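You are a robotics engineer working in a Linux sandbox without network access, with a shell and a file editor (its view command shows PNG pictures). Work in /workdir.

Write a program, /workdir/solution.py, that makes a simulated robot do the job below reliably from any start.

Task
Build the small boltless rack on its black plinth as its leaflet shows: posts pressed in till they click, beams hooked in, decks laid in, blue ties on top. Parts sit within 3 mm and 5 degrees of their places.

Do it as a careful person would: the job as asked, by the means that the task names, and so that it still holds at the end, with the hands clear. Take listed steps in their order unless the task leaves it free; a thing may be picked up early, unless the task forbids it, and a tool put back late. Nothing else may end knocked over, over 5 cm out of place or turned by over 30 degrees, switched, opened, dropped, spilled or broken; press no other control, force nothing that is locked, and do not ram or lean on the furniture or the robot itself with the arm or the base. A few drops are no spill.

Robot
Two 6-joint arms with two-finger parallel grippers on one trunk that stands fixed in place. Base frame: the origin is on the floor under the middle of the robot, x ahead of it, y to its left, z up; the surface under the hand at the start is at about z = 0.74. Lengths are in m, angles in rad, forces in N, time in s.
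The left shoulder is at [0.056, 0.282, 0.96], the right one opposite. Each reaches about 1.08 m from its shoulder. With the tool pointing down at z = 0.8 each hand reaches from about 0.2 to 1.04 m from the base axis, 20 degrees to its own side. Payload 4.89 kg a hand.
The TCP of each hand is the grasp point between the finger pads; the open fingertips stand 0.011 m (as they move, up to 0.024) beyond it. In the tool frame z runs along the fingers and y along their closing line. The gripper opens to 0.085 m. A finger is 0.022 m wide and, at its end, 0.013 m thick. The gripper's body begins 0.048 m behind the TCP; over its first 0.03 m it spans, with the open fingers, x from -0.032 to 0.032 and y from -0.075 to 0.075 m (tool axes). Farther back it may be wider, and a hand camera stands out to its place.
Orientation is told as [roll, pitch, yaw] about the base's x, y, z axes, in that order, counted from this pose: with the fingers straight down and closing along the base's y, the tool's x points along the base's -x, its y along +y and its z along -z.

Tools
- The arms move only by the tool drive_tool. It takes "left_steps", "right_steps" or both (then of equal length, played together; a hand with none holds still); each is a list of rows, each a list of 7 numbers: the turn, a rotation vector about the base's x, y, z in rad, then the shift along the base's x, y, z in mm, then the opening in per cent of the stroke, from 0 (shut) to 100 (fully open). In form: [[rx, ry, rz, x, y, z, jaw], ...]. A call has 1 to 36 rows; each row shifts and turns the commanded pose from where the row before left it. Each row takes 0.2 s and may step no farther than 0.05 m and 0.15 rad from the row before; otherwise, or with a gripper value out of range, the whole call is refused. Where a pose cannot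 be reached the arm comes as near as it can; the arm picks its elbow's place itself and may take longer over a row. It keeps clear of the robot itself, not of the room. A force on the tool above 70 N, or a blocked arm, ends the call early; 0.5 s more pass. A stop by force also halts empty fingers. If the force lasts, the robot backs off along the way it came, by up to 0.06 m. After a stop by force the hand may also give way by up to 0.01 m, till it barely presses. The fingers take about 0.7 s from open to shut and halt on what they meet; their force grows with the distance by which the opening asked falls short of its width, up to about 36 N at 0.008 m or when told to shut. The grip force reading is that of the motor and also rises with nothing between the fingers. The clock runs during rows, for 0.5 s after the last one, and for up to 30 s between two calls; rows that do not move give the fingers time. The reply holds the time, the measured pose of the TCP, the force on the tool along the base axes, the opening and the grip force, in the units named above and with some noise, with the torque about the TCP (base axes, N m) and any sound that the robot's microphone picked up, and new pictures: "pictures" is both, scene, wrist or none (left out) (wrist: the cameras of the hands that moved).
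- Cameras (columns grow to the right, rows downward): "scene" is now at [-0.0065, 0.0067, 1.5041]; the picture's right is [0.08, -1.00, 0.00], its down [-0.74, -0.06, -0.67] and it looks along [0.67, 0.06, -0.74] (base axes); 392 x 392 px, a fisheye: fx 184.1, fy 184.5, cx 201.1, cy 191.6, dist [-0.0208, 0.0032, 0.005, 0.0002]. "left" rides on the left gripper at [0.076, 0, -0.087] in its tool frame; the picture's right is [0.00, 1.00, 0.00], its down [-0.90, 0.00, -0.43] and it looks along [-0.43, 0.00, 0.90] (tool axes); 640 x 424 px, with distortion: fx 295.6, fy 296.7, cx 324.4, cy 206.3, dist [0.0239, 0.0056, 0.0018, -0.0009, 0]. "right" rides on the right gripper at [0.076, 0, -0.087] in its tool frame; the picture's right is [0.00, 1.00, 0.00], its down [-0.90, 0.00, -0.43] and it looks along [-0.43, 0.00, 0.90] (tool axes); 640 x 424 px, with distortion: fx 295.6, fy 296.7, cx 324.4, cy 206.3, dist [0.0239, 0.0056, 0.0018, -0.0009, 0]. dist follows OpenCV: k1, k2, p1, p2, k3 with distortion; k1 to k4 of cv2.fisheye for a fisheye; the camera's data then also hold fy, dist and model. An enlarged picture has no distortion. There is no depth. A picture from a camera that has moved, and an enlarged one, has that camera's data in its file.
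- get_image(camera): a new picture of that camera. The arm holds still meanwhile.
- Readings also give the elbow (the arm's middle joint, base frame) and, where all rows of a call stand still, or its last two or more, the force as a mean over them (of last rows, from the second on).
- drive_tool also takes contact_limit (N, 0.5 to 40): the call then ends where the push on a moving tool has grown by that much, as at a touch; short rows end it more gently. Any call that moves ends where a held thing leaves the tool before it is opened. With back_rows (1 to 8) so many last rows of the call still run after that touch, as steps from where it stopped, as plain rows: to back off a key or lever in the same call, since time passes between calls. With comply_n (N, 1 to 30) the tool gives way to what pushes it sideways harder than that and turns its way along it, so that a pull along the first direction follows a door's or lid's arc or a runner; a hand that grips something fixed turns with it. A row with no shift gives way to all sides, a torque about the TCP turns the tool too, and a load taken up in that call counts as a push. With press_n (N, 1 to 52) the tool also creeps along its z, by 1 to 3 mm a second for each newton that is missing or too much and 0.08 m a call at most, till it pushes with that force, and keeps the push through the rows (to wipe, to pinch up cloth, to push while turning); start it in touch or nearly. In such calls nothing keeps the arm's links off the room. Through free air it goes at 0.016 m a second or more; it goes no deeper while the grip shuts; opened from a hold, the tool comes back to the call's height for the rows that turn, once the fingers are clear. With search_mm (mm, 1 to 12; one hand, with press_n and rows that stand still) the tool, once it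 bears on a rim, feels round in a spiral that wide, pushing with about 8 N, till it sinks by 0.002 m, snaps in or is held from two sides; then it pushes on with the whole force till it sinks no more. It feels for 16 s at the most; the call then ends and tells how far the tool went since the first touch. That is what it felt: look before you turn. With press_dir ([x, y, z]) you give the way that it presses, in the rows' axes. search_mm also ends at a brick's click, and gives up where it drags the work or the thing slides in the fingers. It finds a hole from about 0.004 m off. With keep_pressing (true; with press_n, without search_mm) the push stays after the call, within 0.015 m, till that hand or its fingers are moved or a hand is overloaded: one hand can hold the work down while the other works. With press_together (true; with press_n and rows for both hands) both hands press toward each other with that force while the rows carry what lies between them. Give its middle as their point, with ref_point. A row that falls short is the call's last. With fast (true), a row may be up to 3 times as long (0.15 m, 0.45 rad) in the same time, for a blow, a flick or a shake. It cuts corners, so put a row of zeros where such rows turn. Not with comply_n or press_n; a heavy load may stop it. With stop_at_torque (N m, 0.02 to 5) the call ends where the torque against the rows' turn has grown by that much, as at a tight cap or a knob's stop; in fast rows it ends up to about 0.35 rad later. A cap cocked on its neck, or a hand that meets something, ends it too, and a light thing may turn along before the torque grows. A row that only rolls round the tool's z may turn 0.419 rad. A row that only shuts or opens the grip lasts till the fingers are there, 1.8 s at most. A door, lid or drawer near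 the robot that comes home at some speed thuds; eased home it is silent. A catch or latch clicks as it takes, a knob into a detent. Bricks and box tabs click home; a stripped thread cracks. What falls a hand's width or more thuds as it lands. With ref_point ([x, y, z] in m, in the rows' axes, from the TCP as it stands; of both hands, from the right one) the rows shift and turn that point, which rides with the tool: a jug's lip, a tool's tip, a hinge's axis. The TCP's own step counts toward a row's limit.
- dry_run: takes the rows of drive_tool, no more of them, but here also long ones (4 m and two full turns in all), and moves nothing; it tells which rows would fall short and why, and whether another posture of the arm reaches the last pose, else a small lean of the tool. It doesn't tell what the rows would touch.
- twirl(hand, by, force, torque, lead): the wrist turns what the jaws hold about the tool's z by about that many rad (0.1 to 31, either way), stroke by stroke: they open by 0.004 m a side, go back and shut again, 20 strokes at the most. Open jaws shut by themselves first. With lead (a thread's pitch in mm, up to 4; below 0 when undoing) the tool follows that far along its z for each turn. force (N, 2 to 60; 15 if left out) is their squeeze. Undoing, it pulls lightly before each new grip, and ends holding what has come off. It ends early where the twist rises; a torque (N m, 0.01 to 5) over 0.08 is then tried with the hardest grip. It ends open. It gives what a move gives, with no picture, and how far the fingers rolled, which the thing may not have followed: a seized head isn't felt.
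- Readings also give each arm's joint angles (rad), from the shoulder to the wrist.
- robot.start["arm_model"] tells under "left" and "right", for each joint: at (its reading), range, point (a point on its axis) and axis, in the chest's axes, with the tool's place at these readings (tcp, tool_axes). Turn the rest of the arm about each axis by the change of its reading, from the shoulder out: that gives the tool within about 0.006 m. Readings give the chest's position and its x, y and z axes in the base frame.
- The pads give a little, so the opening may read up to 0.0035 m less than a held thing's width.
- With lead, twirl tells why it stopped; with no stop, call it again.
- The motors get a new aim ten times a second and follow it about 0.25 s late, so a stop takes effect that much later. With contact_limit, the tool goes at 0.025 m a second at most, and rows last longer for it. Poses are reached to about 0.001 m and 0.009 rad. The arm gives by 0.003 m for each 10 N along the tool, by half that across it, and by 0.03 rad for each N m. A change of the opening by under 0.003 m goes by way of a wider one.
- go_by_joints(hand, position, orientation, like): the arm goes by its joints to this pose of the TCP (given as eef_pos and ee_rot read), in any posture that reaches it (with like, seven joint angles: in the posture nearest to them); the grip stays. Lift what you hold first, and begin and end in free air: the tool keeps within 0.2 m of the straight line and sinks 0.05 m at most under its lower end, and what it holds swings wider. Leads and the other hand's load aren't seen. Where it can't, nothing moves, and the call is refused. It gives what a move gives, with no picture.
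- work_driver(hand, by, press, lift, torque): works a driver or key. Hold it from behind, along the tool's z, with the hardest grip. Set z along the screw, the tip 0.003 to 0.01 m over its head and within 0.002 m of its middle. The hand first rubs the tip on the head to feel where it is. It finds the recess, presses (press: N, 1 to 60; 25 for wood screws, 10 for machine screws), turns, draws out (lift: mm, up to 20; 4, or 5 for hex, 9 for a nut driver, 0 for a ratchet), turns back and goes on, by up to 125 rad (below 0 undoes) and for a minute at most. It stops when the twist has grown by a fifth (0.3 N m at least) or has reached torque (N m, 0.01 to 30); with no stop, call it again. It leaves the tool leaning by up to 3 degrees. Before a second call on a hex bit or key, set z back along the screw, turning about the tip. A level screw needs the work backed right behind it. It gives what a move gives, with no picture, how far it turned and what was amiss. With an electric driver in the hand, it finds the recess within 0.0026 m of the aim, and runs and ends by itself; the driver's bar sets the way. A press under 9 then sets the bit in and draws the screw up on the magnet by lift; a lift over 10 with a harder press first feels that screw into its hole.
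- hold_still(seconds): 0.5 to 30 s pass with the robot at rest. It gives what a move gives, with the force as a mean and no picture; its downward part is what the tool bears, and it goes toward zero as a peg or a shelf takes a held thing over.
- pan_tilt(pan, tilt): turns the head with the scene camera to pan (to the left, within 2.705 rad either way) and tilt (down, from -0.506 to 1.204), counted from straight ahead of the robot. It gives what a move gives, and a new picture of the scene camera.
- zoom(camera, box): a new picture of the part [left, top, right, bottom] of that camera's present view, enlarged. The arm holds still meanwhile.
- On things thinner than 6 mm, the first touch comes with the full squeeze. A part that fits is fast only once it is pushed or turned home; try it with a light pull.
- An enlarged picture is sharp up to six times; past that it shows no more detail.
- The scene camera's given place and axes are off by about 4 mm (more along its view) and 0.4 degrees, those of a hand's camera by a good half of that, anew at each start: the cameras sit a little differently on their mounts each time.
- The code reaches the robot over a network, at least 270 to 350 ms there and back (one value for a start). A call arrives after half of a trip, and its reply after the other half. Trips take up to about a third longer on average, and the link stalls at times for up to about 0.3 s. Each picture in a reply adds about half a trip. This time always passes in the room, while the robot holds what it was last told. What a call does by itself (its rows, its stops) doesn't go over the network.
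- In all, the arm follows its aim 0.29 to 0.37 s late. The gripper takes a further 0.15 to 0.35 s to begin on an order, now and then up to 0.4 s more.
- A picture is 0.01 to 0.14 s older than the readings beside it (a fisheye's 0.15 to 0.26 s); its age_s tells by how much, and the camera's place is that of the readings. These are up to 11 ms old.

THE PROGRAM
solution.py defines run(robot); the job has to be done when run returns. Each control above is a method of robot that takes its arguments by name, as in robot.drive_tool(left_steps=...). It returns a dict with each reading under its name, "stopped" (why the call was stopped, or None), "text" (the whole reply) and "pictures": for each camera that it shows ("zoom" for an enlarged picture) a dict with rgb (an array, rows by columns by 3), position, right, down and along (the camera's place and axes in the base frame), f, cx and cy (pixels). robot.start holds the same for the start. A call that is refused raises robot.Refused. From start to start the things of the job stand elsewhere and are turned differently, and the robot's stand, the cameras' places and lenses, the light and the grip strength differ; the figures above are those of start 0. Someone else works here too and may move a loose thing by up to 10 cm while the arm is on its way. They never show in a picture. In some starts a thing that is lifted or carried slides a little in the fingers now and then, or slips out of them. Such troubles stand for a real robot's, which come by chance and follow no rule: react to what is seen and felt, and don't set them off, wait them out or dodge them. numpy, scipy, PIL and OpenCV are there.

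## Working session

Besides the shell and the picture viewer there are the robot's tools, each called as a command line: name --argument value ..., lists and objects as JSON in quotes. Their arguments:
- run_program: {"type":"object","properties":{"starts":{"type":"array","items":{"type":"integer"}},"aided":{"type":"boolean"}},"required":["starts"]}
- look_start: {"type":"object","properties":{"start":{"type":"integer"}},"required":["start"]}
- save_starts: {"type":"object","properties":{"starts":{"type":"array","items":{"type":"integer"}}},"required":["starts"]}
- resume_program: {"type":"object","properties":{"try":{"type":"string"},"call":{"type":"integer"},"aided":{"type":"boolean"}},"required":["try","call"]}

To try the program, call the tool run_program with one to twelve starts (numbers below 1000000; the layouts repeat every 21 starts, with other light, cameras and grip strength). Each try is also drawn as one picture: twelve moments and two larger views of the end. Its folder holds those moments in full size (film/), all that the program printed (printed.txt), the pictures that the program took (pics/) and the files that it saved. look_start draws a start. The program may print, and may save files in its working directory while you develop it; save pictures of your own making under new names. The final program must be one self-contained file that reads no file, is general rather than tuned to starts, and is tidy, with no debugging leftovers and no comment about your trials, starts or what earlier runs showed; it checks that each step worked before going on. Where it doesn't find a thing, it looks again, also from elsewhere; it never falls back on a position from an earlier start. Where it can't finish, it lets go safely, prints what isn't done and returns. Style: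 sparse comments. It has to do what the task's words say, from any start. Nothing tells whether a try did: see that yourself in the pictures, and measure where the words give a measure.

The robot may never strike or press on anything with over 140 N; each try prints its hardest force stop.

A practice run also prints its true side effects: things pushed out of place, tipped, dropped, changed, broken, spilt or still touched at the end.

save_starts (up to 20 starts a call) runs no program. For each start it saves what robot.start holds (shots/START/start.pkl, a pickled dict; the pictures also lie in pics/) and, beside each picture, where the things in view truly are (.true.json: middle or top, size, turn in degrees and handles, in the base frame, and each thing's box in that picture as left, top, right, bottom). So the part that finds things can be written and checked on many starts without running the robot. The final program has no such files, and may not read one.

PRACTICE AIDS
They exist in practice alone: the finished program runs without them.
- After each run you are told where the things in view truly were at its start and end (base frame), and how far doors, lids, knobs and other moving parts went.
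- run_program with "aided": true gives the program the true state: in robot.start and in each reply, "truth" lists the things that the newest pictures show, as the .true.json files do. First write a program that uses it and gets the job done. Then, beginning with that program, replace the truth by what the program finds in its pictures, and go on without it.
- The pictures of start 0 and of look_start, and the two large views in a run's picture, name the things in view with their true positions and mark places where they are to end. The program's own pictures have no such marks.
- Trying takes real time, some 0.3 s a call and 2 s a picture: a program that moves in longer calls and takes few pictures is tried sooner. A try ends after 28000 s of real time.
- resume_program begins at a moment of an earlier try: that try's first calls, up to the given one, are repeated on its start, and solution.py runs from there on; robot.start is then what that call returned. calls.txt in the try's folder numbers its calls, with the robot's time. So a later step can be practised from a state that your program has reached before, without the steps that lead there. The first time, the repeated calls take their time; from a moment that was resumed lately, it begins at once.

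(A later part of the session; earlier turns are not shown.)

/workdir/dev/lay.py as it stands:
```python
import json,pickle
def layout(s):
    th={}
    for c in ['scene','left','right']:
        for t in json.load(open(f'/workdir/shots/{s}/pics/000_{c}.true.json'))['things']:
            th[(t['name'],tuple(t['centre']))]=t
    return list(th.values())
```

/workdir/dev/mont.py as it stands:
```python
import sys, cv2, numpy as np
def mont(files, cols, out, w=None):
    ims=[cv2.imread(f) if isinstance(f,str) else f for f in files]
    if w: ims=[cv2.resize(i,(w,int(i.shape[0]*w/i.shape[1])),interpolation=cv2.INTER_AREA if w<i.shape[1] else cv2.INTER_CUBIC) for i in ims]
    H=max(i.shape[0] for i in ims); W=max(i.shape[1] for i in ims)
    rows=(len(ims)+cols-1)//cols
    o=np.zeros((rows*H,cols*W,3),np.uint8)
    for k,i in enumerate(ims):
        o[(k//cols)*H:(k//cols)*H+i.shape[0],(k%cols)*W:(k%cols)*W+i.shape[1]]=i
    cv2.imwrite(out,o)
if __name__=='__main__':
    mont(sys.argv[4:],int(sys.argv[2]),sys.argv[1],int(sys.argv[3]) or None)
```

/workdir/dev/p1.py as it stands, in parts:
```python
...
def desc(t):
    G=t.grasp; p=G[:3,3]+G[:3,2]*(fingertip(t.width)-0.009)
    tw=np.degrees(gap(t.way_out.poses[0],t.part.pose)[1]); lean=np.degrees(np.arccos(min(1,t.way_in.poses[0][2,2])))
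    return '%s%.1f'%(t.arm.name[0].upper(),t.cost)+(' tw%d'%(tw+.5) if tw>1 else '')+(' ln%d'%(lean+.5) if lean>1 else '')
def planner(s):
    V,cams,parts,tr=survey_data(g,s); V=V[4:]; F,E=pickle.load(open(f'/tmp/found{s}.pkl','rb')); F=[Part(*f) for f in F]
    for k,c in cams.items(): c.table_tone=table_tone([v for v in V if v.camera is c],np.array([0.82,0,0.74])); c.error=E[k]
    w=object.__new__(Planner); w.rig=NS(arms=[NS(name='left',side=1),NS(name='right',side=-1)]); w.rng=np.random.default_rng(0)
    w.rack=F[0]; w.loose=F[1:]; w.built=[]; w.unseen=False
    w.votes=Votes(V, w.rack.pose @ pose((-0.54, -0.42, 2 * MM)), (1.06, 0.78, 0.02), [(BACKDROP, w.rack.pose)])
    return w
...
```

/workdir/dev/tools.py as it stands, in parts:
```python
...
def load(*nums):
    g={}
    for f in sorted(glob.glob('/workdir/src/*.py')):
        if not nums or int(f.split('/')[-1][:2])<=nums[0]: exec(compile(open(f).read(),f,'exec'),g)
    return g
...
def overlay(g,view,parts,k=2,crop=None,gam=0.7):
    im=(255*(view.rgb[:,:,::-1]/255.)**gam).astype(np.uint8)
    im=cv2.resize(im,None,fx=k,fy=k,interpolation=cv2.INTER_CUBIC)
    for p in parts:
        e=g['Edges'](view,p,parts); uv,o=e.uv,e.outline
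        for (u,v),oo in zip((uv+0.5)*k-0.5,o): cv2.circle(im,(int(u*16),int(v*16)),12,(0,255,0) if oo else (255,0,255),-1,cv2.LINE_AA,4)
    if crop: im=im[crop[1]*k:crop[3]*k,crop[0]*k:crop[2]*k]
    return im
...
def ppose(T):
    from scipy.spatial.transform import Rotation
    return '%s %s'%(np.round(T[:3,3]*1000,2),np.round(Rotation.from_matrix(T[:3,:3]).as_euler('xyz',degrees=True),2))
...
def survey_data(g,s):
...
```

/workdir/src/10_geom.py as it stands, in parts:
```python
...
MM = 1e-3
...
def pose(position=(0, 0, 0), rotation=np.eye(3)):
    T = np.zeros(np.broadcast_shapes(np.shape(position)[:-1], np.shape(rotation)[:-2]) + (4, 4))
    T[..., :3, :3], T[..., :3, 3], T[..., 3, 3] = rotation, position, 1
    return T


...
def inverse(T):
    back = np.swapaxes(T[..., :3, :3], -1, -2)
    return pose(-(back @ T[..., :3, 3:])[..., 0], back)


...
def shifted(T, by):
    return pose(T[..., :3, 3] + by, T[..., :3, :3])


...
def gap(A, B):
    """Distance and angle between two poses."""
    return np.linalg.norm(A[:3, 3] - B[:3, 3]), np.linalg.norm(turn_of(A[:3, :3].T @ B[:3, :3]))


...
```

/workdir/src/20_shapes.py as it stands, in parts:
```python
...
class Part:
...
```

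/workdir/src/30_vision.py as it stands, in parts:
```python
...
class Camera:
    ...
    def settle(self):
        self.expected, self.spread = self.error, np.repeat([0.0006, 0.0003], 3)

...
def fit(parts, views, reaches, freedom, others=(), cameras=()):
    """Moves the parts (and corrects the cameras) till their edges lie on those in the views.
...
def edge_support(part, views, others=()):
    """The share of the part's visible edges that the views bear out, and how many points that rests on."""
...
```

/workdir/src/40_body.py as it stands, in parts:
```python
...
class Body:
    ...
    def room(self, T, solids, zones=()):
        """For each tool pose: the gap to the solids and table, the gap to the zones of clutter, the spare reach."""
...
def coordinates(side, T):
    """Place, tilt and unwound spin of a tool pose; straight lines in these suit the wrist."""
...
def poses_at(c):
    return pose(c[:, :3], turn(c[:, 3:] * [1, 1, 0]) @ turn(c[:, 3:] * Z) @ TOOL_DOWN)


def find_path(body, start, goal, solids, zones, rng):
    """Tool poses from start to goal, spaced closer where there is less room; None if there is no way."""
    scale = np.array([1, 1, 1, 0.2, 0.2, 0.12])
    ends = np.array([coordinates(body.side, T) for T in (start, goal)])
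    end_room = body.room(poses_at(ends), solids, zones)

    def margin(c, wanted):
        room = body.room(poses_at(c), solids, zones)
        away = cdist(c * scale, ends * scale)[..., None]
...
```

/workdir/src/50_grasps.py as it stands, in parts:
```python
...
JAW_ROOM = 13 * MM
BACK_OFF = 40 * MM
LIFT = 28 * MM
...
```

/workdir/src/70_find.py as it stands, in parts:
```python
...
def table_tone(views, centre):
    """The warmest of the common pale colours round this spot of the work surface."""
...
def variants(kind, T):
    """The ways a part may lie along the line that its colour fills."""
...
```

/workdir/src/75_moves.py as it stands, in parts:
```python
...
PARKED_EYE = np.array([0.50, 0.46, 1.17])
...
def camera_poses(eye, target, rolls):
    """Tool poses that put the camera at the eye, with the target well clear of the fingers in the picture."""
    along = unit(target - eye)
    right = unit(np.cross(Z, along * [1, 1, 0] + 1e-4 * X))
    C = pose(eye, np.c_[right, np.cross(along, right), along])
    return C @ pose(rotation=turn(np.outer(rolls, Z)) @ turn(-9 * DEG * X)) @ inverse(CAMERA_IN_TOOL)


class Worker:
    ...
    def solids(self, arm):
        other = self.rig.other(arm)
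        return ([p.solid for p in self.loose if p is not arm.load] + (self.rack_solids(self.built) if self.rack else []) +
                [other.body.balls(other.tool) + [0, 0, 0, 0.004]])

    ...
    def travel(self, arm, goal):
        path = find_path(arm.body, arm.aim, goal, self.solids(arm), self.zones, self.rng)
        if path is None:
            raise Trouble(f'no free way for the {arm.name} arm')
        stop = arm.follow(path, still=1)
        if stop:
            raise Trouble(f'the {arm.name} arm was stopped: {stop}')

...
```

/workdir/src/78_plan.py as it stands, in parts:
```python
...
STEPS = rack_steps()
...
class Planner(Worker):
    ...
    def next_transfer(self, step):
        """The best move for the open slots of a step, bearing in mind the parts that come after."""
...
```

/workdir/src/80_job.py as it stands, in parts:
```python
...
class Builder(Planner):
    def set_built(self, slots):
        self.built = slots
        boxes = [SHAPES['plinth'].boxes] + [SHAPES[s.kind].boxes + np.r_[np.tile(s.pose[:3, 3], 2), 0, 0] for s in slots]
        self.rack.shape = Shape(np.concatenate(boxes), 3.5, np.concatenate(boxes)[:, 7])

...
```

```bash
cd /workdir && cat runs/015_start21/log.txt | cut -c1-260; echo; tail -n 25 runs/015_start29/log.txt | cut -c1-260
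```

```text
23 56 transfer far right post right cost 0.9 from [860.0 164.2 747.7|0.0 0.0 64.0] grasp [-6.7 0.0 131.6|0.0 150.0 0.0] twist 0 lean 0 tool [944.6 -190.4 887.4|22.8 -23.9 85.0]
  28 92 prelook [0.5 -0.9 -0.4|-0.0 0.0 0.8] 0.54 v0
  36 108 measure [-0.9 -0.2 -0.2|-0.2 0.3 -0.9] [0.8 -0.3 -0.0|0.0 0.0 0.3] 0.50 0.38 v1
  43 118 measure [-0.4 0.0 0.2|-0.1 0.0 -0.0] [-0.0 -0.2 -0.0|0.0 0.0 -0.0] 0.51 0.38 v2
    call 49 drive_tool stopped in row 16 (right hand): the force on the tool changed by as much as was asked; the commanded pose now lies on the row's line, as far along as the tool got
  49 132 press 4 0.13 F [0.3 0.6 1.2] T [-0.01 -0.03  0.  ] w 20.0 load [110.4 52.8 16.1|-0.0 -0.1 -180.0]  stopped in row 16 (right hand)
    call 50 drive_tool  heard: snap
  50 133 press 10 -1.17 F [1.3 1.4 2.6] T [-0.08 -0.14 -0.05] w 20.0 load [110.1 52.7 14.8|0.0 -0.3 180.0] heard: snap 
  55 140 placed v3
  55 140 misfit far right post [0.6 0.3 -1.0|0.0 -0.1 -0.2] 0.51 477.80
55 140 transfer near right post left cost 0.7 from [1022.2 44.9 739.3|0.0 -0.0 82.7] grasp [0.0 9.5 197.5|100.8 100.8 -41.8] twist 0 lean 0 tool [831.8 -180.1 953.2|-0.9 -45.0 -2.2]
  62 162 prelook [-0.8 0.5 0.8|0.0 0.0 -0.3] 0.55 v4
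  71 179 measure [0.8 1.6 -1.0|0.4 -0.3 0.1] [-1.9 -0.2 0.0|-0.0 0.0 -0.5] 0.52 0.53 v5
  76 186 measure [-0.1 -0.2 -0.3|-0.3 -0.1 0.1] [0.0 -0.2 -0.0|-0.0 0.0 0.0] 0.51 0.53 v6
  82 200 press 4 0.13 F [0.6 0.5 2.5] T [ 0.02  0.04 -0.02] w 16.2 load [109.9 -50.8 16.1|-0.0 -0.5 179.9]  
  87 206 placed v7
  87 206 misfit near right post [-0.0 -0.5 0.6|-0.1 0.1 0.0] 0.57 313.40
87 206 transfer far left post left cost 0.4 from [883.0 221.3 747.8|-0.0 0.0 154.9] grasp [0.0 6.7 199.7|110.4 110.4 -29.6] twist 0 lean 0 tool [948.1 36.8 955.5|-0.7 -30.0 -2.7]
  92 218 prelook [0.4 -0.1 -0.8|-0.0 -0.0 -2.2] 0.39 v8
  101 236 measure [-0.7 0.4 0.4|-0.3 0.1 0.1] [0.2 0.3 -0.0|-0.0 0.0 0.0] 0.49 0.65 v9
  106 243 measure [0.0 0.3 -0.1|-0.1 -0.0 0.1] [-0.0 -0.1 0.0|-0.0 0.0 -0.0] 0.53 0.61 v10
    call 112 drive_tool stopped in row 16 (left hand): the force on the tool changed by as much as was asked; the commanded pose now lies on the row's line, as far along as the tool got heard: snap
  112 257 press 4 -0.18 F [-3.   0.3 -1. ] T [-0.09 -0.18 -0.01] w 16.2 load [-110.1 52.0 15.8|0.0 0.2 -179.9] heard: snap stopped in row 16 (left hand):
  117 263 placed v11
  117 263 misfit far left post [0.1 0.3 -0.2|0.1 -0.1 -0.1] 0.54 474.20
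117 263 transfer near left post left cost 2.5 from [1043.4 108.0 739.5|-0.0 -0.0 19.3] grasp [-12.3 0.0 200.3|0.0 135.0 0.0] twist 0 lean 0 tool [851.8 53.6 956.1|-36.2 -34.5 -87.5]
  122 273 prelook [-2.1 0.1 1.0|-0.0 0.0 -1.1] 0.56 v12
  130 290 measure [0.9 0.5 -0.8|0.2 -0.1 -0.0] [-1.0 0.8 -0.0|-0.0 0.0 -0.0] 0.50 0.53 v13
  139 304 measure [0.1 0.3 0.5|-0.1 0.0 -0.1] [0.2 -0.0 -0.0|-0.0 -0.0 0.0] 0.51 0.53 v14
    call 144 drive_tool stopped in row 16 (left hand): the force on the tool changed by as much as was asked; the commanded pose now lies on the row's line, as far along as the tool got heard: snap
  144 316 press 4 1.09 F [-0.7 -0.5 -0.9] T [ 0.05  0.   -0.02] w 20.1 load [-110.3 -51.9 17.1|0.1 0.1 0.1] heard: snap stopped in row 16 (left hand):
  149 322 placed v15
  149 322 misfit near left post [-0.1 0.0 -0.4|0.1 0.1 0.0] 0.52 491.80
149 322 transfer lower far beam right cost 3.6 from [654.2 -84.4 748.4|-0.0 -0.0 -89.9] grasp [-17.4 0.0 32.7|-0.0 -160.0 -0.0] twist 0 lean 8 tool [947.8 -55.1 869.3|22.2 8.9 -90.3]
  156 350 prelook [-0.4 2.3 -2.3|0.0 -0.0 0.0] 0.66 v16
TROUBLE 161 no free way for the right arm

  37 116 measure [0.4 0.5 -2.0|-0.1 -0.5 -0.3] [-1.4 0.6 -0.0|0.0 0.0 0.2] 0.57 0.67 v1
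  43 125 measure [0.5 -0.1 -0.4|0.2 0.0 -0.0] [-0.2 -0.3 -0.0|0.0 0.0 -0.2] 0.58 0.62 v2
    call 49 drive_tool stopped in row 16 (left hand): the force on the tool changed by as much as was asked; the commanded pose now lies on the row's line, as far along as the tool got heard: snap
  49 139 press 4 0.37 F [ 1.2  0.2 -2.3] T [-0.02 -0.09 -0.04] w 19.9 load [-110.7 51.9 16.4|-0.2 -0.2 -179.9] heard: snap stopped in row 16 (left hand):
  54 144 placed v3
  54 144 misfit far left post [-0.2 -0.0 -0.1|0.1 0.2 0.0] 0.61 402.80
54 144 transfer near left post left cost 0.3 from [997.4 271.2 739.9|-0.0 0.0 78.7] grasp [0.0 6.7 199.7|110.4 110.4 -29.6] twist 0 lean 0 tool [808.4 53.8 955.6|0.2 -30.0 0.8]
  59 160 prelook [1.3 0.7 0.3|0.0 -0.0 1.7] 0.58 v4
  67 176 measure [0.9 -0.4 -1.4|-0.4 0.1 0.2] [0.3 -0.8 0.0|-0.0 0.0 -0.3] 0.56 0.69 v5
  75 187 measure [-0.1 0.2 0.3|-0.0 -0.1 0.0] [-0.2 0.1 0.0|-0.0 0.0 0.0] 0.57 0.68 v6
    call 81 drive_tool stopped in row 16 (left hand): the force on the tool changed by as much as was asked; the commanded pose now lies on the row's line, as far along as the tool got heard: snap
  81 201 press 4 0.39 F [-0.7 -0.2 -2. ] T [-0.01 -0.05  0.01] w 15.9 load [-110.6 -52.7 16.4|-0.3 -0.2 -179.8] heard: snap stopped in row 16 (left hand):
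  86 207 placed v7
  86 207 misfit near left post [-0.1 -0.9 -0.0|-0.3 0.0 0.2] 0.61 349.60
86 207 transfer far right post right cost 0.1 from [743.1 65.8 740.6|-0.0 0.0 81.1] grasp [0.0 3.5 201.0|119.3 119.3 -15.7] twist 0 lean 0 tool [917.6 -165.1 957.1|0.1 -15.0 0.6]
  93 228 prelook [0.2 -0.3 -0.6|0.0 0.0 -1.3] 0.41 v8
  102 247 measure [-0.5 1.1 -0.3|-0.3 0.4 -0.5] [-0.1 -0.3 0.0|0.0 0.0 0.1] 0.53 0.63 v9
  107 253 measure [-0.5 -0.1 0.7|0.0 0.1 -0.3] [-0.0 -0.0 0.0|0.0 0.0 0.0] 0.52 0.58 v10
    call 110 drive_tool stopped in row 16 (right hand): the force on the tool changed by as much as was asked; the commanded pose now lies on the row's line, as far along as the tool got heard: snap
  110 262 press 4 -0.26 F [-3.1  0.2 -1.4] T [ 0.02 -0.05 -0.04] w 16.1 load [110.4 51.6 15.7|0.2 0.1 -179.9] heard: snap stopped in row 16 (right hand)
  115 268 placed v11
  115 268 misfit far right post [-0.1 0.2 -0.4|0.2 0.0 0.0] 0.52 524.40
115 268 transfer near right post left cost 3.9 from [1156.3 231.2 752.8|62.8 -69.2 -47.7] grasp [0.0 21.0 188.0|69.3 69.3 -69.3] twist 0 lean 0 tool [795.9 -166.2 944.2|0.5 -90.0 0.5]
  122 289 prelook [-3.8 0.5 -2.6|-0.0 0.4 -16.8] 0.39 v12
TROUBLE 124 the left arm fell short of its aim
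```

View /workdir/runs/015_start21/film.png

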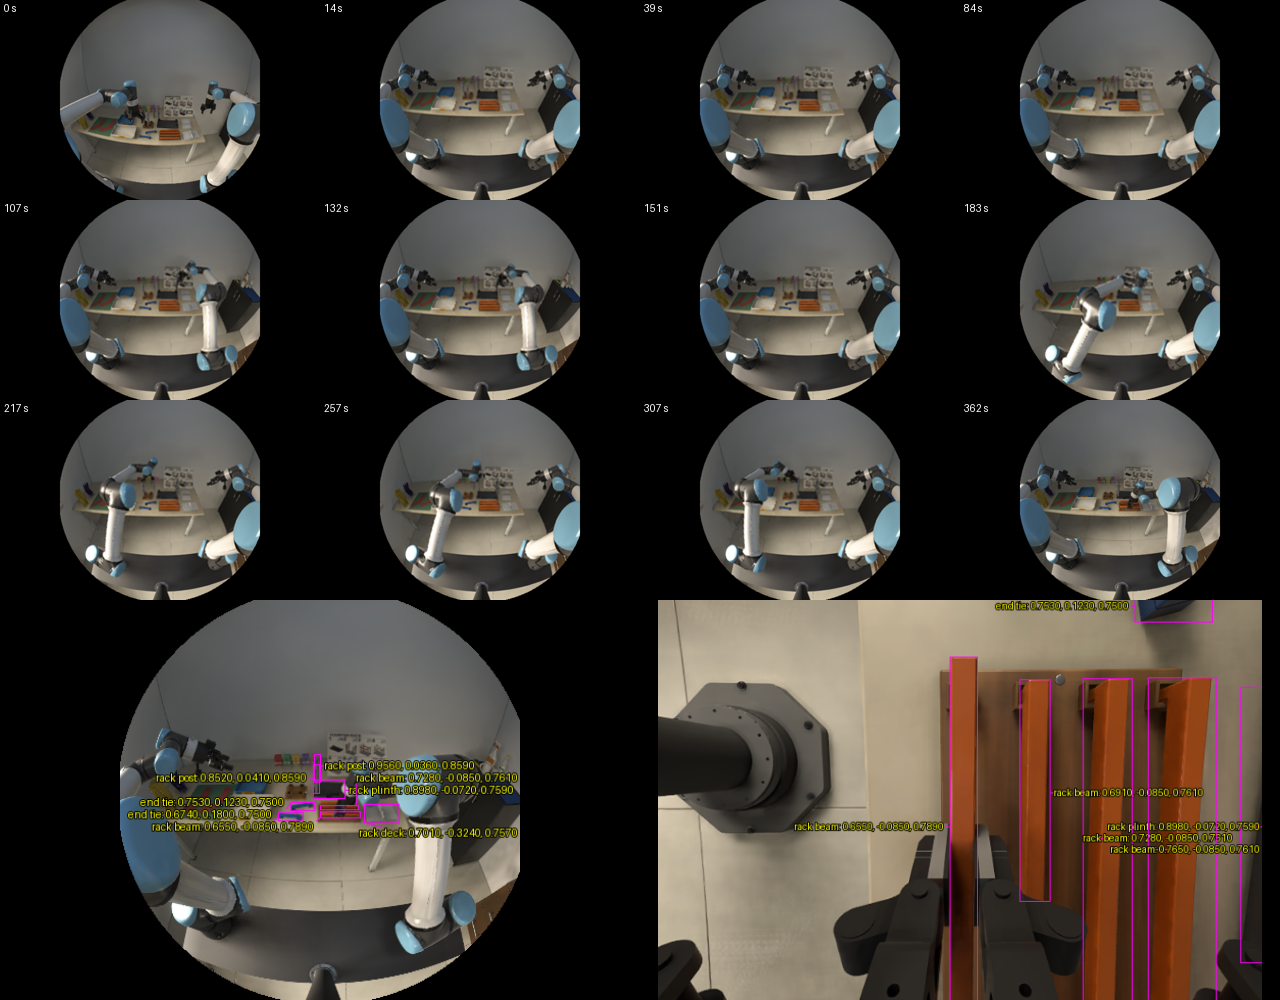

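```bash
cd /workdir && cat dev/p1.py; cat >> dev/tools.py <<'EOF'
def unpack2(g,items):
    cams={}; out=[]
    for d in items:
        if d['who'] not in cams:
            c=g['Camera'](0.005,0.007) if d['who']=='scene' else g['Camera'](0.0025,0.004)
            c.error=d['expected'].copy(); c.settle(); c.error=d['err'].copy(); c.table_tone=d['tone']; cams[d['who']]=c
        v=object.__new__(g['View']); v.camera=cams[d['who']]; v.who=d['who']
        v.screens=[(g['Shape'](b,1e3),T) for b,T in d['screens']]; v.balls=d['balls']
        v.given,v.focal,v.centre,v.lens,v.fisheye=d['given'],d['focal'],d['centre'],d['lens'],d['fisheye']
        v.rgb=d['rgb'].astype(np.float32); v.size=np.array(v.rgb.shape[1::-1]); v.slopes={}; v.colours=None
        out.append(v)
    return out,cams
class FakeArm:
    def __init__(s,g,side,tool,width,load):
        s.g,s.side,s.tool,s.width,s.load=g,side,tool,width,load; s.aim=tool; s.name='left' if side>0 else 'right'
        s.held=g['inverse'](tool)@load.pose if load else None
    @property
    def body(s): return s.g['Body'](s.side,s.width,s.load and (s.load.shape,s.held))
class FakeRig:
    def other(s,arm): return s.arms[arm is s.arms[0]]
def state(g,run,n):
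    f=glob.glob(f'/workdir/runs/{run}/v{n:03d}.pkl')[0]; d=pickle.load(open(f,'rb'))
    b=object.__new__(g['Builder']); b.rng=np.random.default_rng(0); b.unseen=False
    b.rack=g['Part']('plinth',d['rack'][0]); b.set_built([s for s in g['SLOTS'] if s.name in d['rack'][1]])
    b.loose=[g['Part'](k,T) for k,T in d['loose']]
    b.rig=FakeRig(); b.rig.arms=[FakeArm(g,s,T,w,None if l is None else b.loose[l]) for s,(T,w,l) in zip((1,-1),d['arms'])]
    V,cams=unpack2(g,d['views']); b.extra=d.get('extra')
    return b,V
EOF
cat > dev/d1.py <<'EOF'
from tools import *
g=load(); globals().update(g)
b,V=state(g,'015_start21',16)
step=[s for s in STEPS[1]]
t=b.next_transfer(step); arm=t.arm
print(t.slot.name,arm.name,t.cost)
arm.load=t.part; arm.held=inverse(t.grasp); arm.width=0.0097
start=shifted(t.part.pose@t.grasp,LIFT*Z); goal=t.way_in.poses[-1]@t.grasp
body=arm.body
print(body.room(np.array([start,goal]),b.solids(arm),b.zones))
print([coordinates(arm.side,T) for T in (start,goal)])
for h in np.arange(0,0.26,0.02):
    print(h,body.room(np.array([shifted(start,h*Z),shifted(goal,h*Z)]),b.solids(arm),b.zones).ravel())
t0=time.time();print(find_path(body,start,goal,b.solids(arm),b.zones,b.rng) is not None,time.time()-t0)
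EOF
python3 dev/d1.py
```

```text
from tools import *
g=load(78); globals().update(g)
from types import SimpleNamespace as NS
def desc(t):
    G=t.grasp; p=G[:3,3]+G[:3,2]*(fingertip(t.width)-0.009)
    tw=np.degrees(gap(t.way_out.poses[0],t.part.pose)[1]); lean=np.degrees(np.arccos(min(1,t.way_in.poses[0][2,2])))
    return '%s%.1f'%(t.arm.name[0].upper(),t.cost)+(' tw%d'%(tw+.5) if tw>1 else '')+(' ln%d'%(lean+.5) if lean>1 else '')
def planner(s):
    V,cams,parts,tr=survey_data(g,s); V=V[4:]; F,E=pickle.load(open(f'/tmp/found{s}.pkl','rb')); F=[Part(*f) for f in F]
    for k,c in cams.items(): c.table_tone=table_tone([v for v in V if v.camera is c],np.array([0.82,0,0.74])); c.error=E[k]
    w=object.__new__(Planner); w.rig=NS(arms=[NS(name='left',side=1),NS(name='right',side=-1)]); w.rng=np.random.default_rng(0)
    w.rack=F[0]; w.loose=F[1:]; w.built=[]; w.unseen=False
    w.votes=Votes(V, w.rack.pose @ pose((-0.54, -0.42, 2 * MM)), (1.06, 0.78, 0.02), [(BACKDROP, w.rack.pose)])
    return w
if __name__=='__main__':
  for s in map(int,sys.argv[1:]):
    w=planner(s); t0=time.time(); out=[]
    for step in STEPS:
        for _ in range(8):
            op=[q for q in step if q not in w.built]
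            if not op: break
            try: t=w.next_transfer(op)
            except Trouble as e: out.append(str(e).upper()); w.built.append(op[0]); continue
            if t.slot is None: out.append('DETOUR %s %s %s'%(t.part.kind,desc(t),(inverse(w.rack.pose)@t.way_in.poses[0])[:3,3])); t.part.pose=t.way_in.poses[0]; continue
            out.append(''.join(x[0] for x in t.slot.name.split())+' '+desc(t)); w.built.append(t.slot); w.loose.remove(t.part)
    print('L%d %.0fs'%(s%21,time.time()-t0),' | '.join(out),flush=True)
lower far beam right 3.6048522394935394
[[ 0.019 -0.009  0.142]
 [ 0.026  0.06   0.052]]
[array([ 0.728, -0.102,  0.809, -0.349, -0.   ,  1.572]), array([ 0.908, -0.053,  0.893,  0.343, -0.151, -1.596])]
0.0 [ 0.019 -0.009  0.142  0.026  0.06   0.052]
0.02 [0.033 0.011 0.14  0.026 0.06  0.048]
0.04 [0.048 0.031 0.136 0.026 0.06  0.044]
0.06 [0.048 0.051 0.132 0.026 0.06  0.039]
0.08 [0.048 0.06  0.127 0.026 0.06  0.034]
0.1 [0.048 0.06  0.122 0.026 0.06  0.028]
0.12 [0.048 0.06  0.116 0.034 0.06  0.022]
0.14 [0.048 0.06  0.11  0.049 0.06  0.015]
0.16 [0.048 0.06  0.103 0.06  0.06  0.008]
0.18 [0.048 0.06  0.096 0.06  0.06  0.   ]
0.2 [ 0.048  0.06   0.088  0.06   0.06  -0.008]
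0.22 [ 0.048  0.06   0.08   0.06   0.06  -0.016]
0.24 [ 0.048  0.06   0.072  0.06   0.06  -0.025]
True 1.3703594207763672
```

```bash
cd /workdir && cat > dev/ov.py <<'EOF'
from tools import *
g=load(); globals().update(g)
run=sys.argv[1]; ims=[]
for n in map(int,sys.argv[2:]):
    b,V=state(g,run,n)
    for v in V: ims.append(cv2.resize(overlay(g,v,[b.rack,*b.loose],2),None,fx=0.5*640/v.size[0]*1.0,fy=0.5*640/v.size[0]*1.0,interpolation=cv2.INTER_AREA)[:520])
mont(ims,3,'dev/m.png')
EOF
python3 dev/ov.py 015_start29 12; head -3 runs/015_start29/log.txt | cut -c1-250; grep -h -A3 "near right post left" runs/015_start29/log.txt | cut -c1-200; tail -n 5 runs/015_start29/calls.txt | cut -c1-300
```

```text
23 57 transfer far left post left cost 0.8 from [865.3 236.8 747.1|-53.2 -54.0 -76.1] grasp [9.4 0.0 197.4|-0.0 -135.0 -0.0] twist 0 lean 0 tool [918.8 63.3 953.4|-35.4 35.0 85.5]
  28 96 prelook [-0.6 1.4 2.2|0.3 -0.1 1.0] 0.51 v0
  37 116 measure [0.4 0.5 -2.0|-0.1 -0.5 -0.3] [-1.4 0.6 -0.0|0.0 0.0 0.2] 0.57 0.67 v1
115 268 transfer near right post left cost 3.9 from [1156.3 231.2 752.8|62.8 -69.2 -47.7] grasp [0.0 21.0 188.0|69.3 69.3 -69.3] twist 0 lean 0 tool [795.9 -166.2 944.2|0.5 -90.0 0.5]
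  122 289 prelook [-3.8 0.5 -2.6|-0.0 0.4 -16.8] 0.39 v12
TROUBLE 124 the left arm fell short of its aim
120 288.6 s drive_tool
121 289.1 s zoom
122 289.7 s zoom
123 292.8 s drive_tool
124 295.1 s drive_tool
```

View /workdir/dev/m.png

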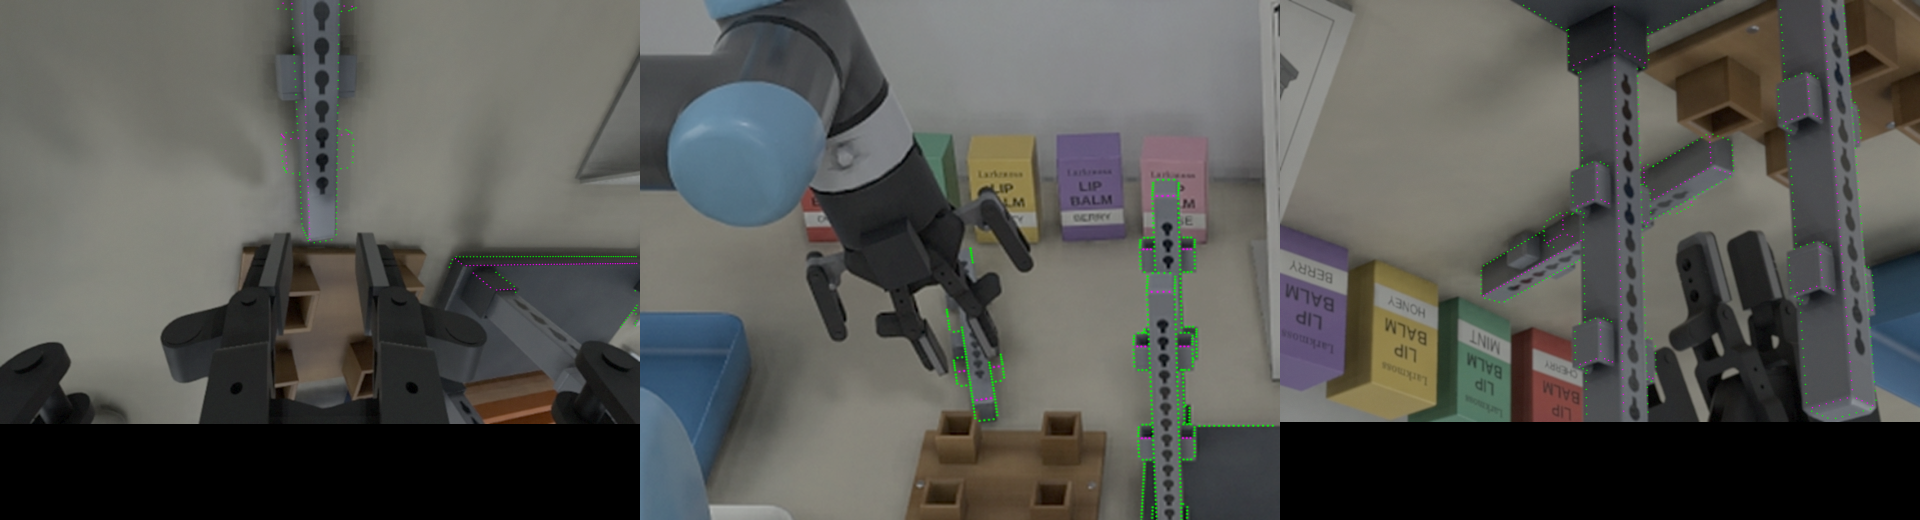

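```bash
cd /workdir && cat > dev/d2.py <<'EOF'
from tools import *
g=load(); globals().update(g)
b,V=state(g,'015_start29',12)
part=[p for p in b.loose if p.kind=='post'][0]; others=[b.rack]+[p for p in b.loose if p is not part]
for T in variants('post',part.pose):
    p=Part('post',T); fit([p],V,(7,5,3,2,2),resting,others)
    print(ppose(T),'->',ppose(p.pose),p.middle,['%.2f'%edge_support(p,[v],others)[0] for v in V],'%.2f'%edge_support(p,V,others)[0])
for s in (29,24,37):
    V,cams,parts,tr=survey_data(g,s); V=V[4:]; F,E=pickle.load(open(f'/tmp/found{s}.pkl','rb')); F=[Part(*f) for f in F]
    for k,c in cams.items(): c.table_tone=table_tone([v for v in V if v.camera is c],np.array([0.82,0,0.74])); c.error=E[k]
    for part in F:
        if part.kind=='post' and part.pose[2,2]<0.9:
            print(s,ppose(part.pose),part.middle); others=[p for p in F if p is not part]
            for T in variants('post',part.pose):
                p=Part('post',T); fit([p],V,(7,5,3,2,2),resting,others)
                print('   ',p.pose[:3,2],p.pose[2,:2],p.middle,'%.2f'%edge_support(p,V,others)[0])
EOF
python3 dev/d2.py
```

```text
[1158.03  235.39  752.19] [ 89.79   0.   -77.98] -> [1158.01  235.41  752.19] [ 89.8   -0.23 -77.98] [1.058 0.214 0.753] ['0.41', '0.34', '0.41'] 0.39
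[1158.03  235.39  752.19] [ 89.71 -45.   -77.78] -> [1157.46  236.04  753.13] [ 89.76 -47.05 -77.87] [1.057 0.215 0.753] ['0.30', '0.10', '0.29'] 0.24
[1158.03  235.39  752.19] [  0.   -89.79  12.02] -> [1158.52  235.67  753.37] [-89.67 -82.28 101.49] [1.058 0.215 0.753] ['0.52', '0.32', '0.32'] 0.37
[1158.03  235.39  752.19] [-89.71 -45.   101.81] -> [1157.68  236.98  754.07] [-89.58 -55.66 101.71] [1.057 0.216 0.755] ['0.40', '0.13', '0.16'] 0.22
[957.52 192.71 752.93] [ 90.21   0.   102.02] -> [956.77 192.57 752.96] [ 90.18   0.23 101.96] [1.057 0.214 0.753] ['0.61', '0.49', '0.49'] 0.53
[957.52 192.71 752.93] [ 90.29  45.   102.22] -> [956.48 193.66 754.27] [ 91.86  45.98 102.78] [1.057 0.214 0.752] ['0.48', '0.15', '0.23'] 0.29
[957.52 192.71 752.93] [ 180.     89.79 -167.98] -> [956.97 193.47 753.5 ] [-89.99  82.14 -78.17] [1.057 0.214 0.754] ['0.53', '0.34', '0.32'] 0.38
[957.52 192.71 752.93] [-90.29  45.   -78.19] -> [956.16 194.43 754.14] [-92.39  44.3  -80.18] [1.057 0.215 0.751] ['0.40', '0.11', '0.21'] 0.24
29 [865.2  236.97 746.74] [ -0.38 -69.33 -88.19] [0.863 0.333 0.783]
    [-0.028  0.936  0.35 ] [0.094 0.932] [0.862 0.333 0.783] 0.30
    [-0.026  0.936  0.351] [0.569 0.744] [0.861 0.331 0.788] 0.34
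    [-0.023  0.935  0.353] [ 0.936 -0.002] [0.863 0.333 0.783] 0.49
    [-0.022  0.937  0.348] [ 0.738 -0.578] [0.861 0.329 0.789] 0.28
    [ 0.024 -0.937 -0.348] [-0.209  0.914] [0.863 0.334 0.783] 0.31
    [ 0.017 -0.94  -0.342] [-0.613  0.713] [0.861 0.332 0.787] 0.32
    [ 0.017 -0.938 -0.347] [-0.938  0.001] [0.863 0.334 0.783] 0.40
    [ 0.036 -0.932 -0.361] [-0.745 -0.561] [0.861 0.333 0.79 ] 0.25
29 [956.82 192.92 750.36] [ 90.11   0.24 101.65] [1.057 0.214 0.75 ]
    [ 0.979  0.202 -0.002] [-0.003  1.   ] [1.057 0.214 0.75 ] 0.49
    [0.979 0.206 0.007] [0.763 0.646] [1.059 0.214 0.749] 0.25
    [0.976 0.218 0.007] [ 0.999 -0.045] [1.059 0.214 0.751] 0.29
    [0.979 0.205 0.001] [ 0.773 -0.634] [1.058 0.214 0.75 ] 0.31
    [-0.979 -0.202  0.002] [-0.007  1.   ] [1.058 0.214 0.75 ] 0.38
    [-0.979 -0.205 -0.007] [-0.78   0.626] [1.059 0.214 0.749] 0.23
    [-0.977 -0.215 -0.005] [-0.997  0.077] [1.059 0.214 0.751] 0.29
    [-0.979 -0.204  0.   ] [-0.787 -0.617] [1.057 0.213 0.75 ] 0.28
24 [917.55 147.38 765.82] [ 89.82   1.46 -60.21] [0.829 0.096 0.766]
    [-0.868 -0.497  0.003] [-0.025  1.   ] [0.829 0.096 0.766] 0.56
    [-0.868 -0.497 -0.002] [0.82  0.573] [0.83  0.095 0.763] 0.42
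    [-0.867 -0.499 -0.002] [ 0.985 -0.175] [0.828 0.096 0.766] 0.44
    [-0.868 -0.496  0.004] [ 0.757 -0.653] [0.83  0.096 0.763] 0.39
    [ 0.867  0.498 -0.001] [0.035 0.999] [0.828 0.096 0.766] 0.39
    [ 0.868  0.496 -0.001] [-0.819  0.573] [0.829 0.095 0.763] 0.34
    [ 0.868  0.497 -0.   ] [-0.986 -0.164] [0.828 0.096 0.766] 0.43
    [0.866 0.5   0.002] [-0.772 -0.635] [0.829 0.096 0.765] 0.37
37 [805.55 129.84 778.72] [ 90.38 -89.61 -80.59] [0.705 0.112 0.779]
    [-0.984 -0.177  0.006] [-0.138  0.99 ] [0.704 0.112 0.778] 0.31
    [-0.985 -0.173  0.001] [0.779 0.628] [0.704 0.111 0.778] 0.28
    [-0.985 -0.17  -0.   ] [1.    0.006] [0.705 0.112 0.779] 0.52
    [-0.987 -0.16  -0.013] [ 0.798 -0.603] [0.704 0.113 0.78 ] 0.24
    [ 0.985  0.17  -0.005] [0.228 0.974] [0.704 0.113 0.778] 0.30
    [0.986 0.164 0.022] [-0.654  0.756] [0.704 0.111 0.779] 0.22
    [0.986 0.169 0.003] [-1.     0.007] [0.704 0.112 0.779] 0.43
    [0.986 0.168 0.007] [-0.84  -0.543] [0.704 0.113 0.781] 0.23
```

```bash
cd /workdir && python3 - <<'EOF'
import re
s=open('src/40_body.py').read()
i=s.index('def find_path(')
s=s[:i]+'''class PathFinder:
    """Grows trees of straight moves from both ends till they meet; the margin wanted tapers off near the ends."""

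    SCALE = np.array([1, 1, 1, 0.2, 0.2, 0.12])

    def __init__(self, body, start, goal, solids, zones):
        self.room = lambda c: body.room(poses_at(c), solids, zones)
        self.ends = np.array([coordinates(body.side, T) for T in (start, goal)])
        self.end_room, self.wanted = self.room(self.ends), 0.0

    def length(self, move):
        return np.linalg.norm(move * self.SCALE, axis=-1)

    def line(self, a, b):
        return np.linspace(a, b, 2 + int(self.length(b - a) / 0.007))

    def advance(self, a, b):
        """The last free point on the line from a to b."""
        c = self.line(a, b)
        for stride in (6, 1):
            away = self.length(c[::stride, None] - self.ends)[..., None]
            need = (self.end_room - 1.5 * MM + away * [4 * self.wanted, 0.2, 0.05]).min(1)
            tight = (self.room(c[::stride]) < np.minimum(need, [self.wanted, 0.015, 0.008])).any(1)
            if tight.any():
                c = c[:max(1, (tight.argmax() - 1) * stride + 1)]
        return c[-1]

    def joined(self, a, b):
        return self.length(self.advance(a, b) - b) < 1e-9

    def grow(self, tree, rng):
        """Adds a branch: one that backs out of a tight place, or one toward a random pose."""
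        if rng.random() < 0.6:
            route = tree[int(len(tree) * rng.random() ** 2)]
            ways = np.array([Z, -poses_at(route[-1][None])[0, :3, 2], -X, rng.normal(size=3)])
            shift = rng.uniform(0, 0.2, 4) * (rng.random(4) < [0.6, 0.3, 0.3, 0.2]) @ ways
            target = route[-1] + np.r_[shift, rng.normal(size=3) * 0.3 * (rng.random(3) < 0.25)]
        else:
            target = self.ends[0] + rng.random(6) * (self.ends[1] - self.ends[0])
            target += (rng.normal(size=6) + [-0.5, 0, 1.2, 0, 0, 0]) * [0.08, 0.08, 0.08, 0.2, 0.2, 0.25]
            route = min(tree, key=lambda r: self.length(r[-1] - target))
        point = self.advance(route[-1], target)
        return route + [point] if self.length(point - route[-1]) > 0.01 else None

    def route(self, tries, rng):
        trees = [[[end]] for end in self.ends]
        if self.joined(*self.ends):
            return self.ends
        for i in range(tries):
            own, other = trees[i % 2], trees[1 - i % 2]
            branch = self.grow(own, rng)
            if branch:
                own.append(branch)
                nearest = min(other, key=lambda r: self.length(r[-1] - branch[-1]))
                if self.joined(nearest[-1], branch[-1]):
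                    return (branch + nearest[::-1])[::1 - 2 * (i % 2)]
        return None

    def straighten(self, route):
        points = np.concatenate([self.line(a, b)[:-1:5] for a, b in zip(route, route[1:])] + [route[-1:]])
        kept, i = [points[0]], 0
        while i < len(points) - 1:
            i = next(j for j in range(len(points) - 1, i, -1) if j == i + 1 or self.joined(points[i], points[j]))
            kept.append(points[i])
        return kept

    def paced(self, a, b):
        c = self.line(a, b)
        pace = np.clip(0.7 * ndimage.minimum_filter1d(self.room(c)[:, 0], 5), 0.006, 0.03)
        time = np.r_[0, np.cumsum(self.length((c[1] - c[0]) * [1, 1, 1, 1.3, 1.3, 2]) / pace[1:])]
        ticks = np.r_[np.linspace(0, time[-1], 2 + int(time[-1]))[1:], time[-1]]
        return a + np.outer(np.interp(ticks, time, np.linspace(0, 1, len(c))), b - a)

    def path(self, rng):
        """Tool poses from start to goal, spaced closer where there is less room; None if there is no way."""
        for self.wanted, tries in ((0.03, 100), (0.016, 400), (0.008, 1200)):
            route = self.route(tries, rng)
            if route is not None:
                route = self.straighten(self.straighten(route)[::-1])[::-1]
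                return poses_at(np.concatenate([self.paced(a, b) for a, b in zip(route, route[1:])]))
        return None
'''
open('src/40_body.py','w').write(s)
s=open('src/75_moves.py').read()
s=s.replace("find_path(arm.body, arm.aim, goal, self.solids(arm), self.zones, self.rng)","PathFinder(arm.body, arm.aim, goal, self.solids(arm), self.zones).path(self.rng)")
open('src/75_moves.py','w').write(s)
EOF
cat > dev/p3.py <<'EOF'
# offline: plan all transfers and all paths
from p1 import *
for s in map(int,sys.argv[1:]):
    w=planner(s); t00=time.time(); out=[]
    arms=w.rig.arms=[FakeArm(g,sd,np.eye(4),0.085,None) for sd in (1,-1)]; w.rig.other=lambda a:arms[a is arms[0]]
    def home(a): return camera_poses(PARKED_EYE*[1,a.side,1],w.rack.pose[:3,3]+0.1*Z,[0])[0]
    for a in arms: a.tool=home(a)
    def go(a,goal):
        t0=time.time(); f=PathFinder(a.body,a.tool,goal,w.solids(a),w.zones); p=f.path(w.rng); a.tool=goal
        if p is None: return 'NONE(%.0fs)'%(time.time()-t0)
        return '%d%s%s'%(len(p),{0.03:'',0.016:'b',0.008:'c'}[f.wanted],'(%.0fs)'%(time.time()-t0) if time.time()-t0>4 else '')
    for step in STEPS:
        for _ in range(8):
            op=[q for q in step if q not in w.built]
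            if not op: break
            try: t=w.next_transfer(op)
            except Trouble as e: out.append(str(e).upper()); w.built.append(op[0]); continue
            a=t.arm; o=w.rig.other(a); r=[]
            if gap(o.tool,home(o))[0]>0.01: r.append('p'+go(o,home(o))); o.width=0.085
            a.width=t.width+t.way_out.jaw_room; grip=t.way_out.poses[0]@t.grasp
            r.append(go(a,shifted(grip,-BACK_OFF*grip[:3,2])))
            a.load,a.held,a.width,a.tool=t.part,inverse(t.grasp),t.width,shifted(grip,LIFT*Z)
            r.append(go(a,t.way_in.poses[-1]@t.grasp))
            grip=t.way_in.poses[0]@t.grasp; a.load=None; a.width=t.width+JAW_ROOM; a.tool=shifted(grip,-BACK_OFF*grip[:3,2])
            out.append((''.join(x[0] for x in t.slot.name.split()) if t.slot else 'DETOUR')+' '+desc(t)+' '+','.join(r))
            if t.slot is None: t.part.pose=t.way_in.poses[0]; continue
            w.built.append(t.slot); w.loose.remove(t.part)
    print('L%d %.0fs'%(s%21,time.time()-t00),' | '.join(out),flush=True)
EOF
cd dev; (python3 p3.py 21 22 23 24 > /tmp/a.txt 2>&1 &) ; python3 p3.py 25 29 32 40 > /tmp/b.txt 2>&1; sleep 20; cat /tmp/a.txt /tmp/b.txt
```

```text
L0 49s frp R0.9 28,19 | nrp L0.7 p29,24,18 | flp L0.4 28,18 | nlp L2.6 16,30 | lfb R3.6 ln8 p19,28,25 | lnb R0.3 19,9 | ld R0.5 38,35 | ufb R2.8 ln4 30,48 | unb R0.3 21,33 | ud R0.3 26,33 | lt L0.8 p20,18,23 | rt R0.6 p21,25,30
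L1 43s frp R0.1 25,21 | flp L1.2 p18,30,11 | nlp L1.8 28,21 | nrp R0.6 p25,22,30 | lfb R3.0 ln8 21,29 | lnb R0.2 26,30 | ld R0.2 37,31 | ufb R4.2 ln8 27,21 | unb R0.3 18,11 | ud R0.0 26,39 | lt R0.8 27,27 | rt R0.5 24,29
L2 44s flp R0.4 22,15 | nlp L0.6 p20,20,17 | frp R0.2 p21,29,31 | nrp R0.1 30,24 | lfb R2.9 ln4 26,27b | lnb R0.6 17,8 | ld R0.2 20,30 | ufb R3.7 ln8 24,21 | unb R0.3 17,9 | ud R0.0 28,29 | lt R0.5 19,20 | rt R0.4 17,27
L3 56s flp L2.5 24,32 | frp R0.1 p18,23,18 | nrp L0.1 p26,17,25 | nlp L1.7 28,27 | lfb L0.3 28,31 | lnb L0.5 16,7 | ld L0.1 18,31 | ufb R0.4 p19,27,22 | unb L0.1 p20,24,12 | ud L0.1 21,30 | lt L0.4 28,25 | rt L0.3 19,26
L4 60s flp R0.3 24,11 | nlp L0.1 p22,18,26 | DETOUR R5.5 tw8 p24,29,15 | frp R0.1 39,22 | nrp R0.0 25,20 | lfb R2.7 ln4 29,31 | lnb R0.7 19,42 | ld R0.1 30,29 | ufb R1.5 29,43 | unb L4.9 p32,23,25 | ud R0.0 p27,19,27 | lt R0.7 27,26 | rt R0.5 23,33
L8 66s DETOUR L3.8 ln90 24,28 | frp R2.9 p25,29,27 | flp L0.3 p22,21,13 | nlp L0.7 32,26 | nrp R0.0 p22,24,18 | lfb R2.1 ln4 26,27 | lnb R0.7 42,39 | ld R0.0 24,28 | ufb R1.1 29,44 | unb R0.3 40,34 | ud R0.0 28,30 | rt R2.9 28,37 | lt L0.5 p18,19,29
L11 41s flp L0.7 24,17 | frp R0.3 p24,27,23 | nlp L0.1 p19,24,16 | nrp R0.0 p23,25,22 | lfb R4.4 ln12 27,31 | lnb R0.6 16,11 | ld R0.4 27,29 | ufb R4.5 ln8 25,23 | unb R0.3 22,11 | ud R0.4 24,26 | lt L0.9 p20,18,30 | rt R0.5 p22,25,28
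L19 51s frp R0.3 30,28 | nrp R0.2 23,19 | flp L0.2 p20,24,20 | nlp L0.1 23,15 | lfb L4.4 ln12 30,27 | lnb L0.3 19,8 | ld R0.5 p32,31,35 | ufb L3.1 ln4 p25,28,21 | unb L0.3 19,9 | ud L0.4 26,24 | rt R0.5 p21,27,35 | lt L0.4 p19,15,22
```

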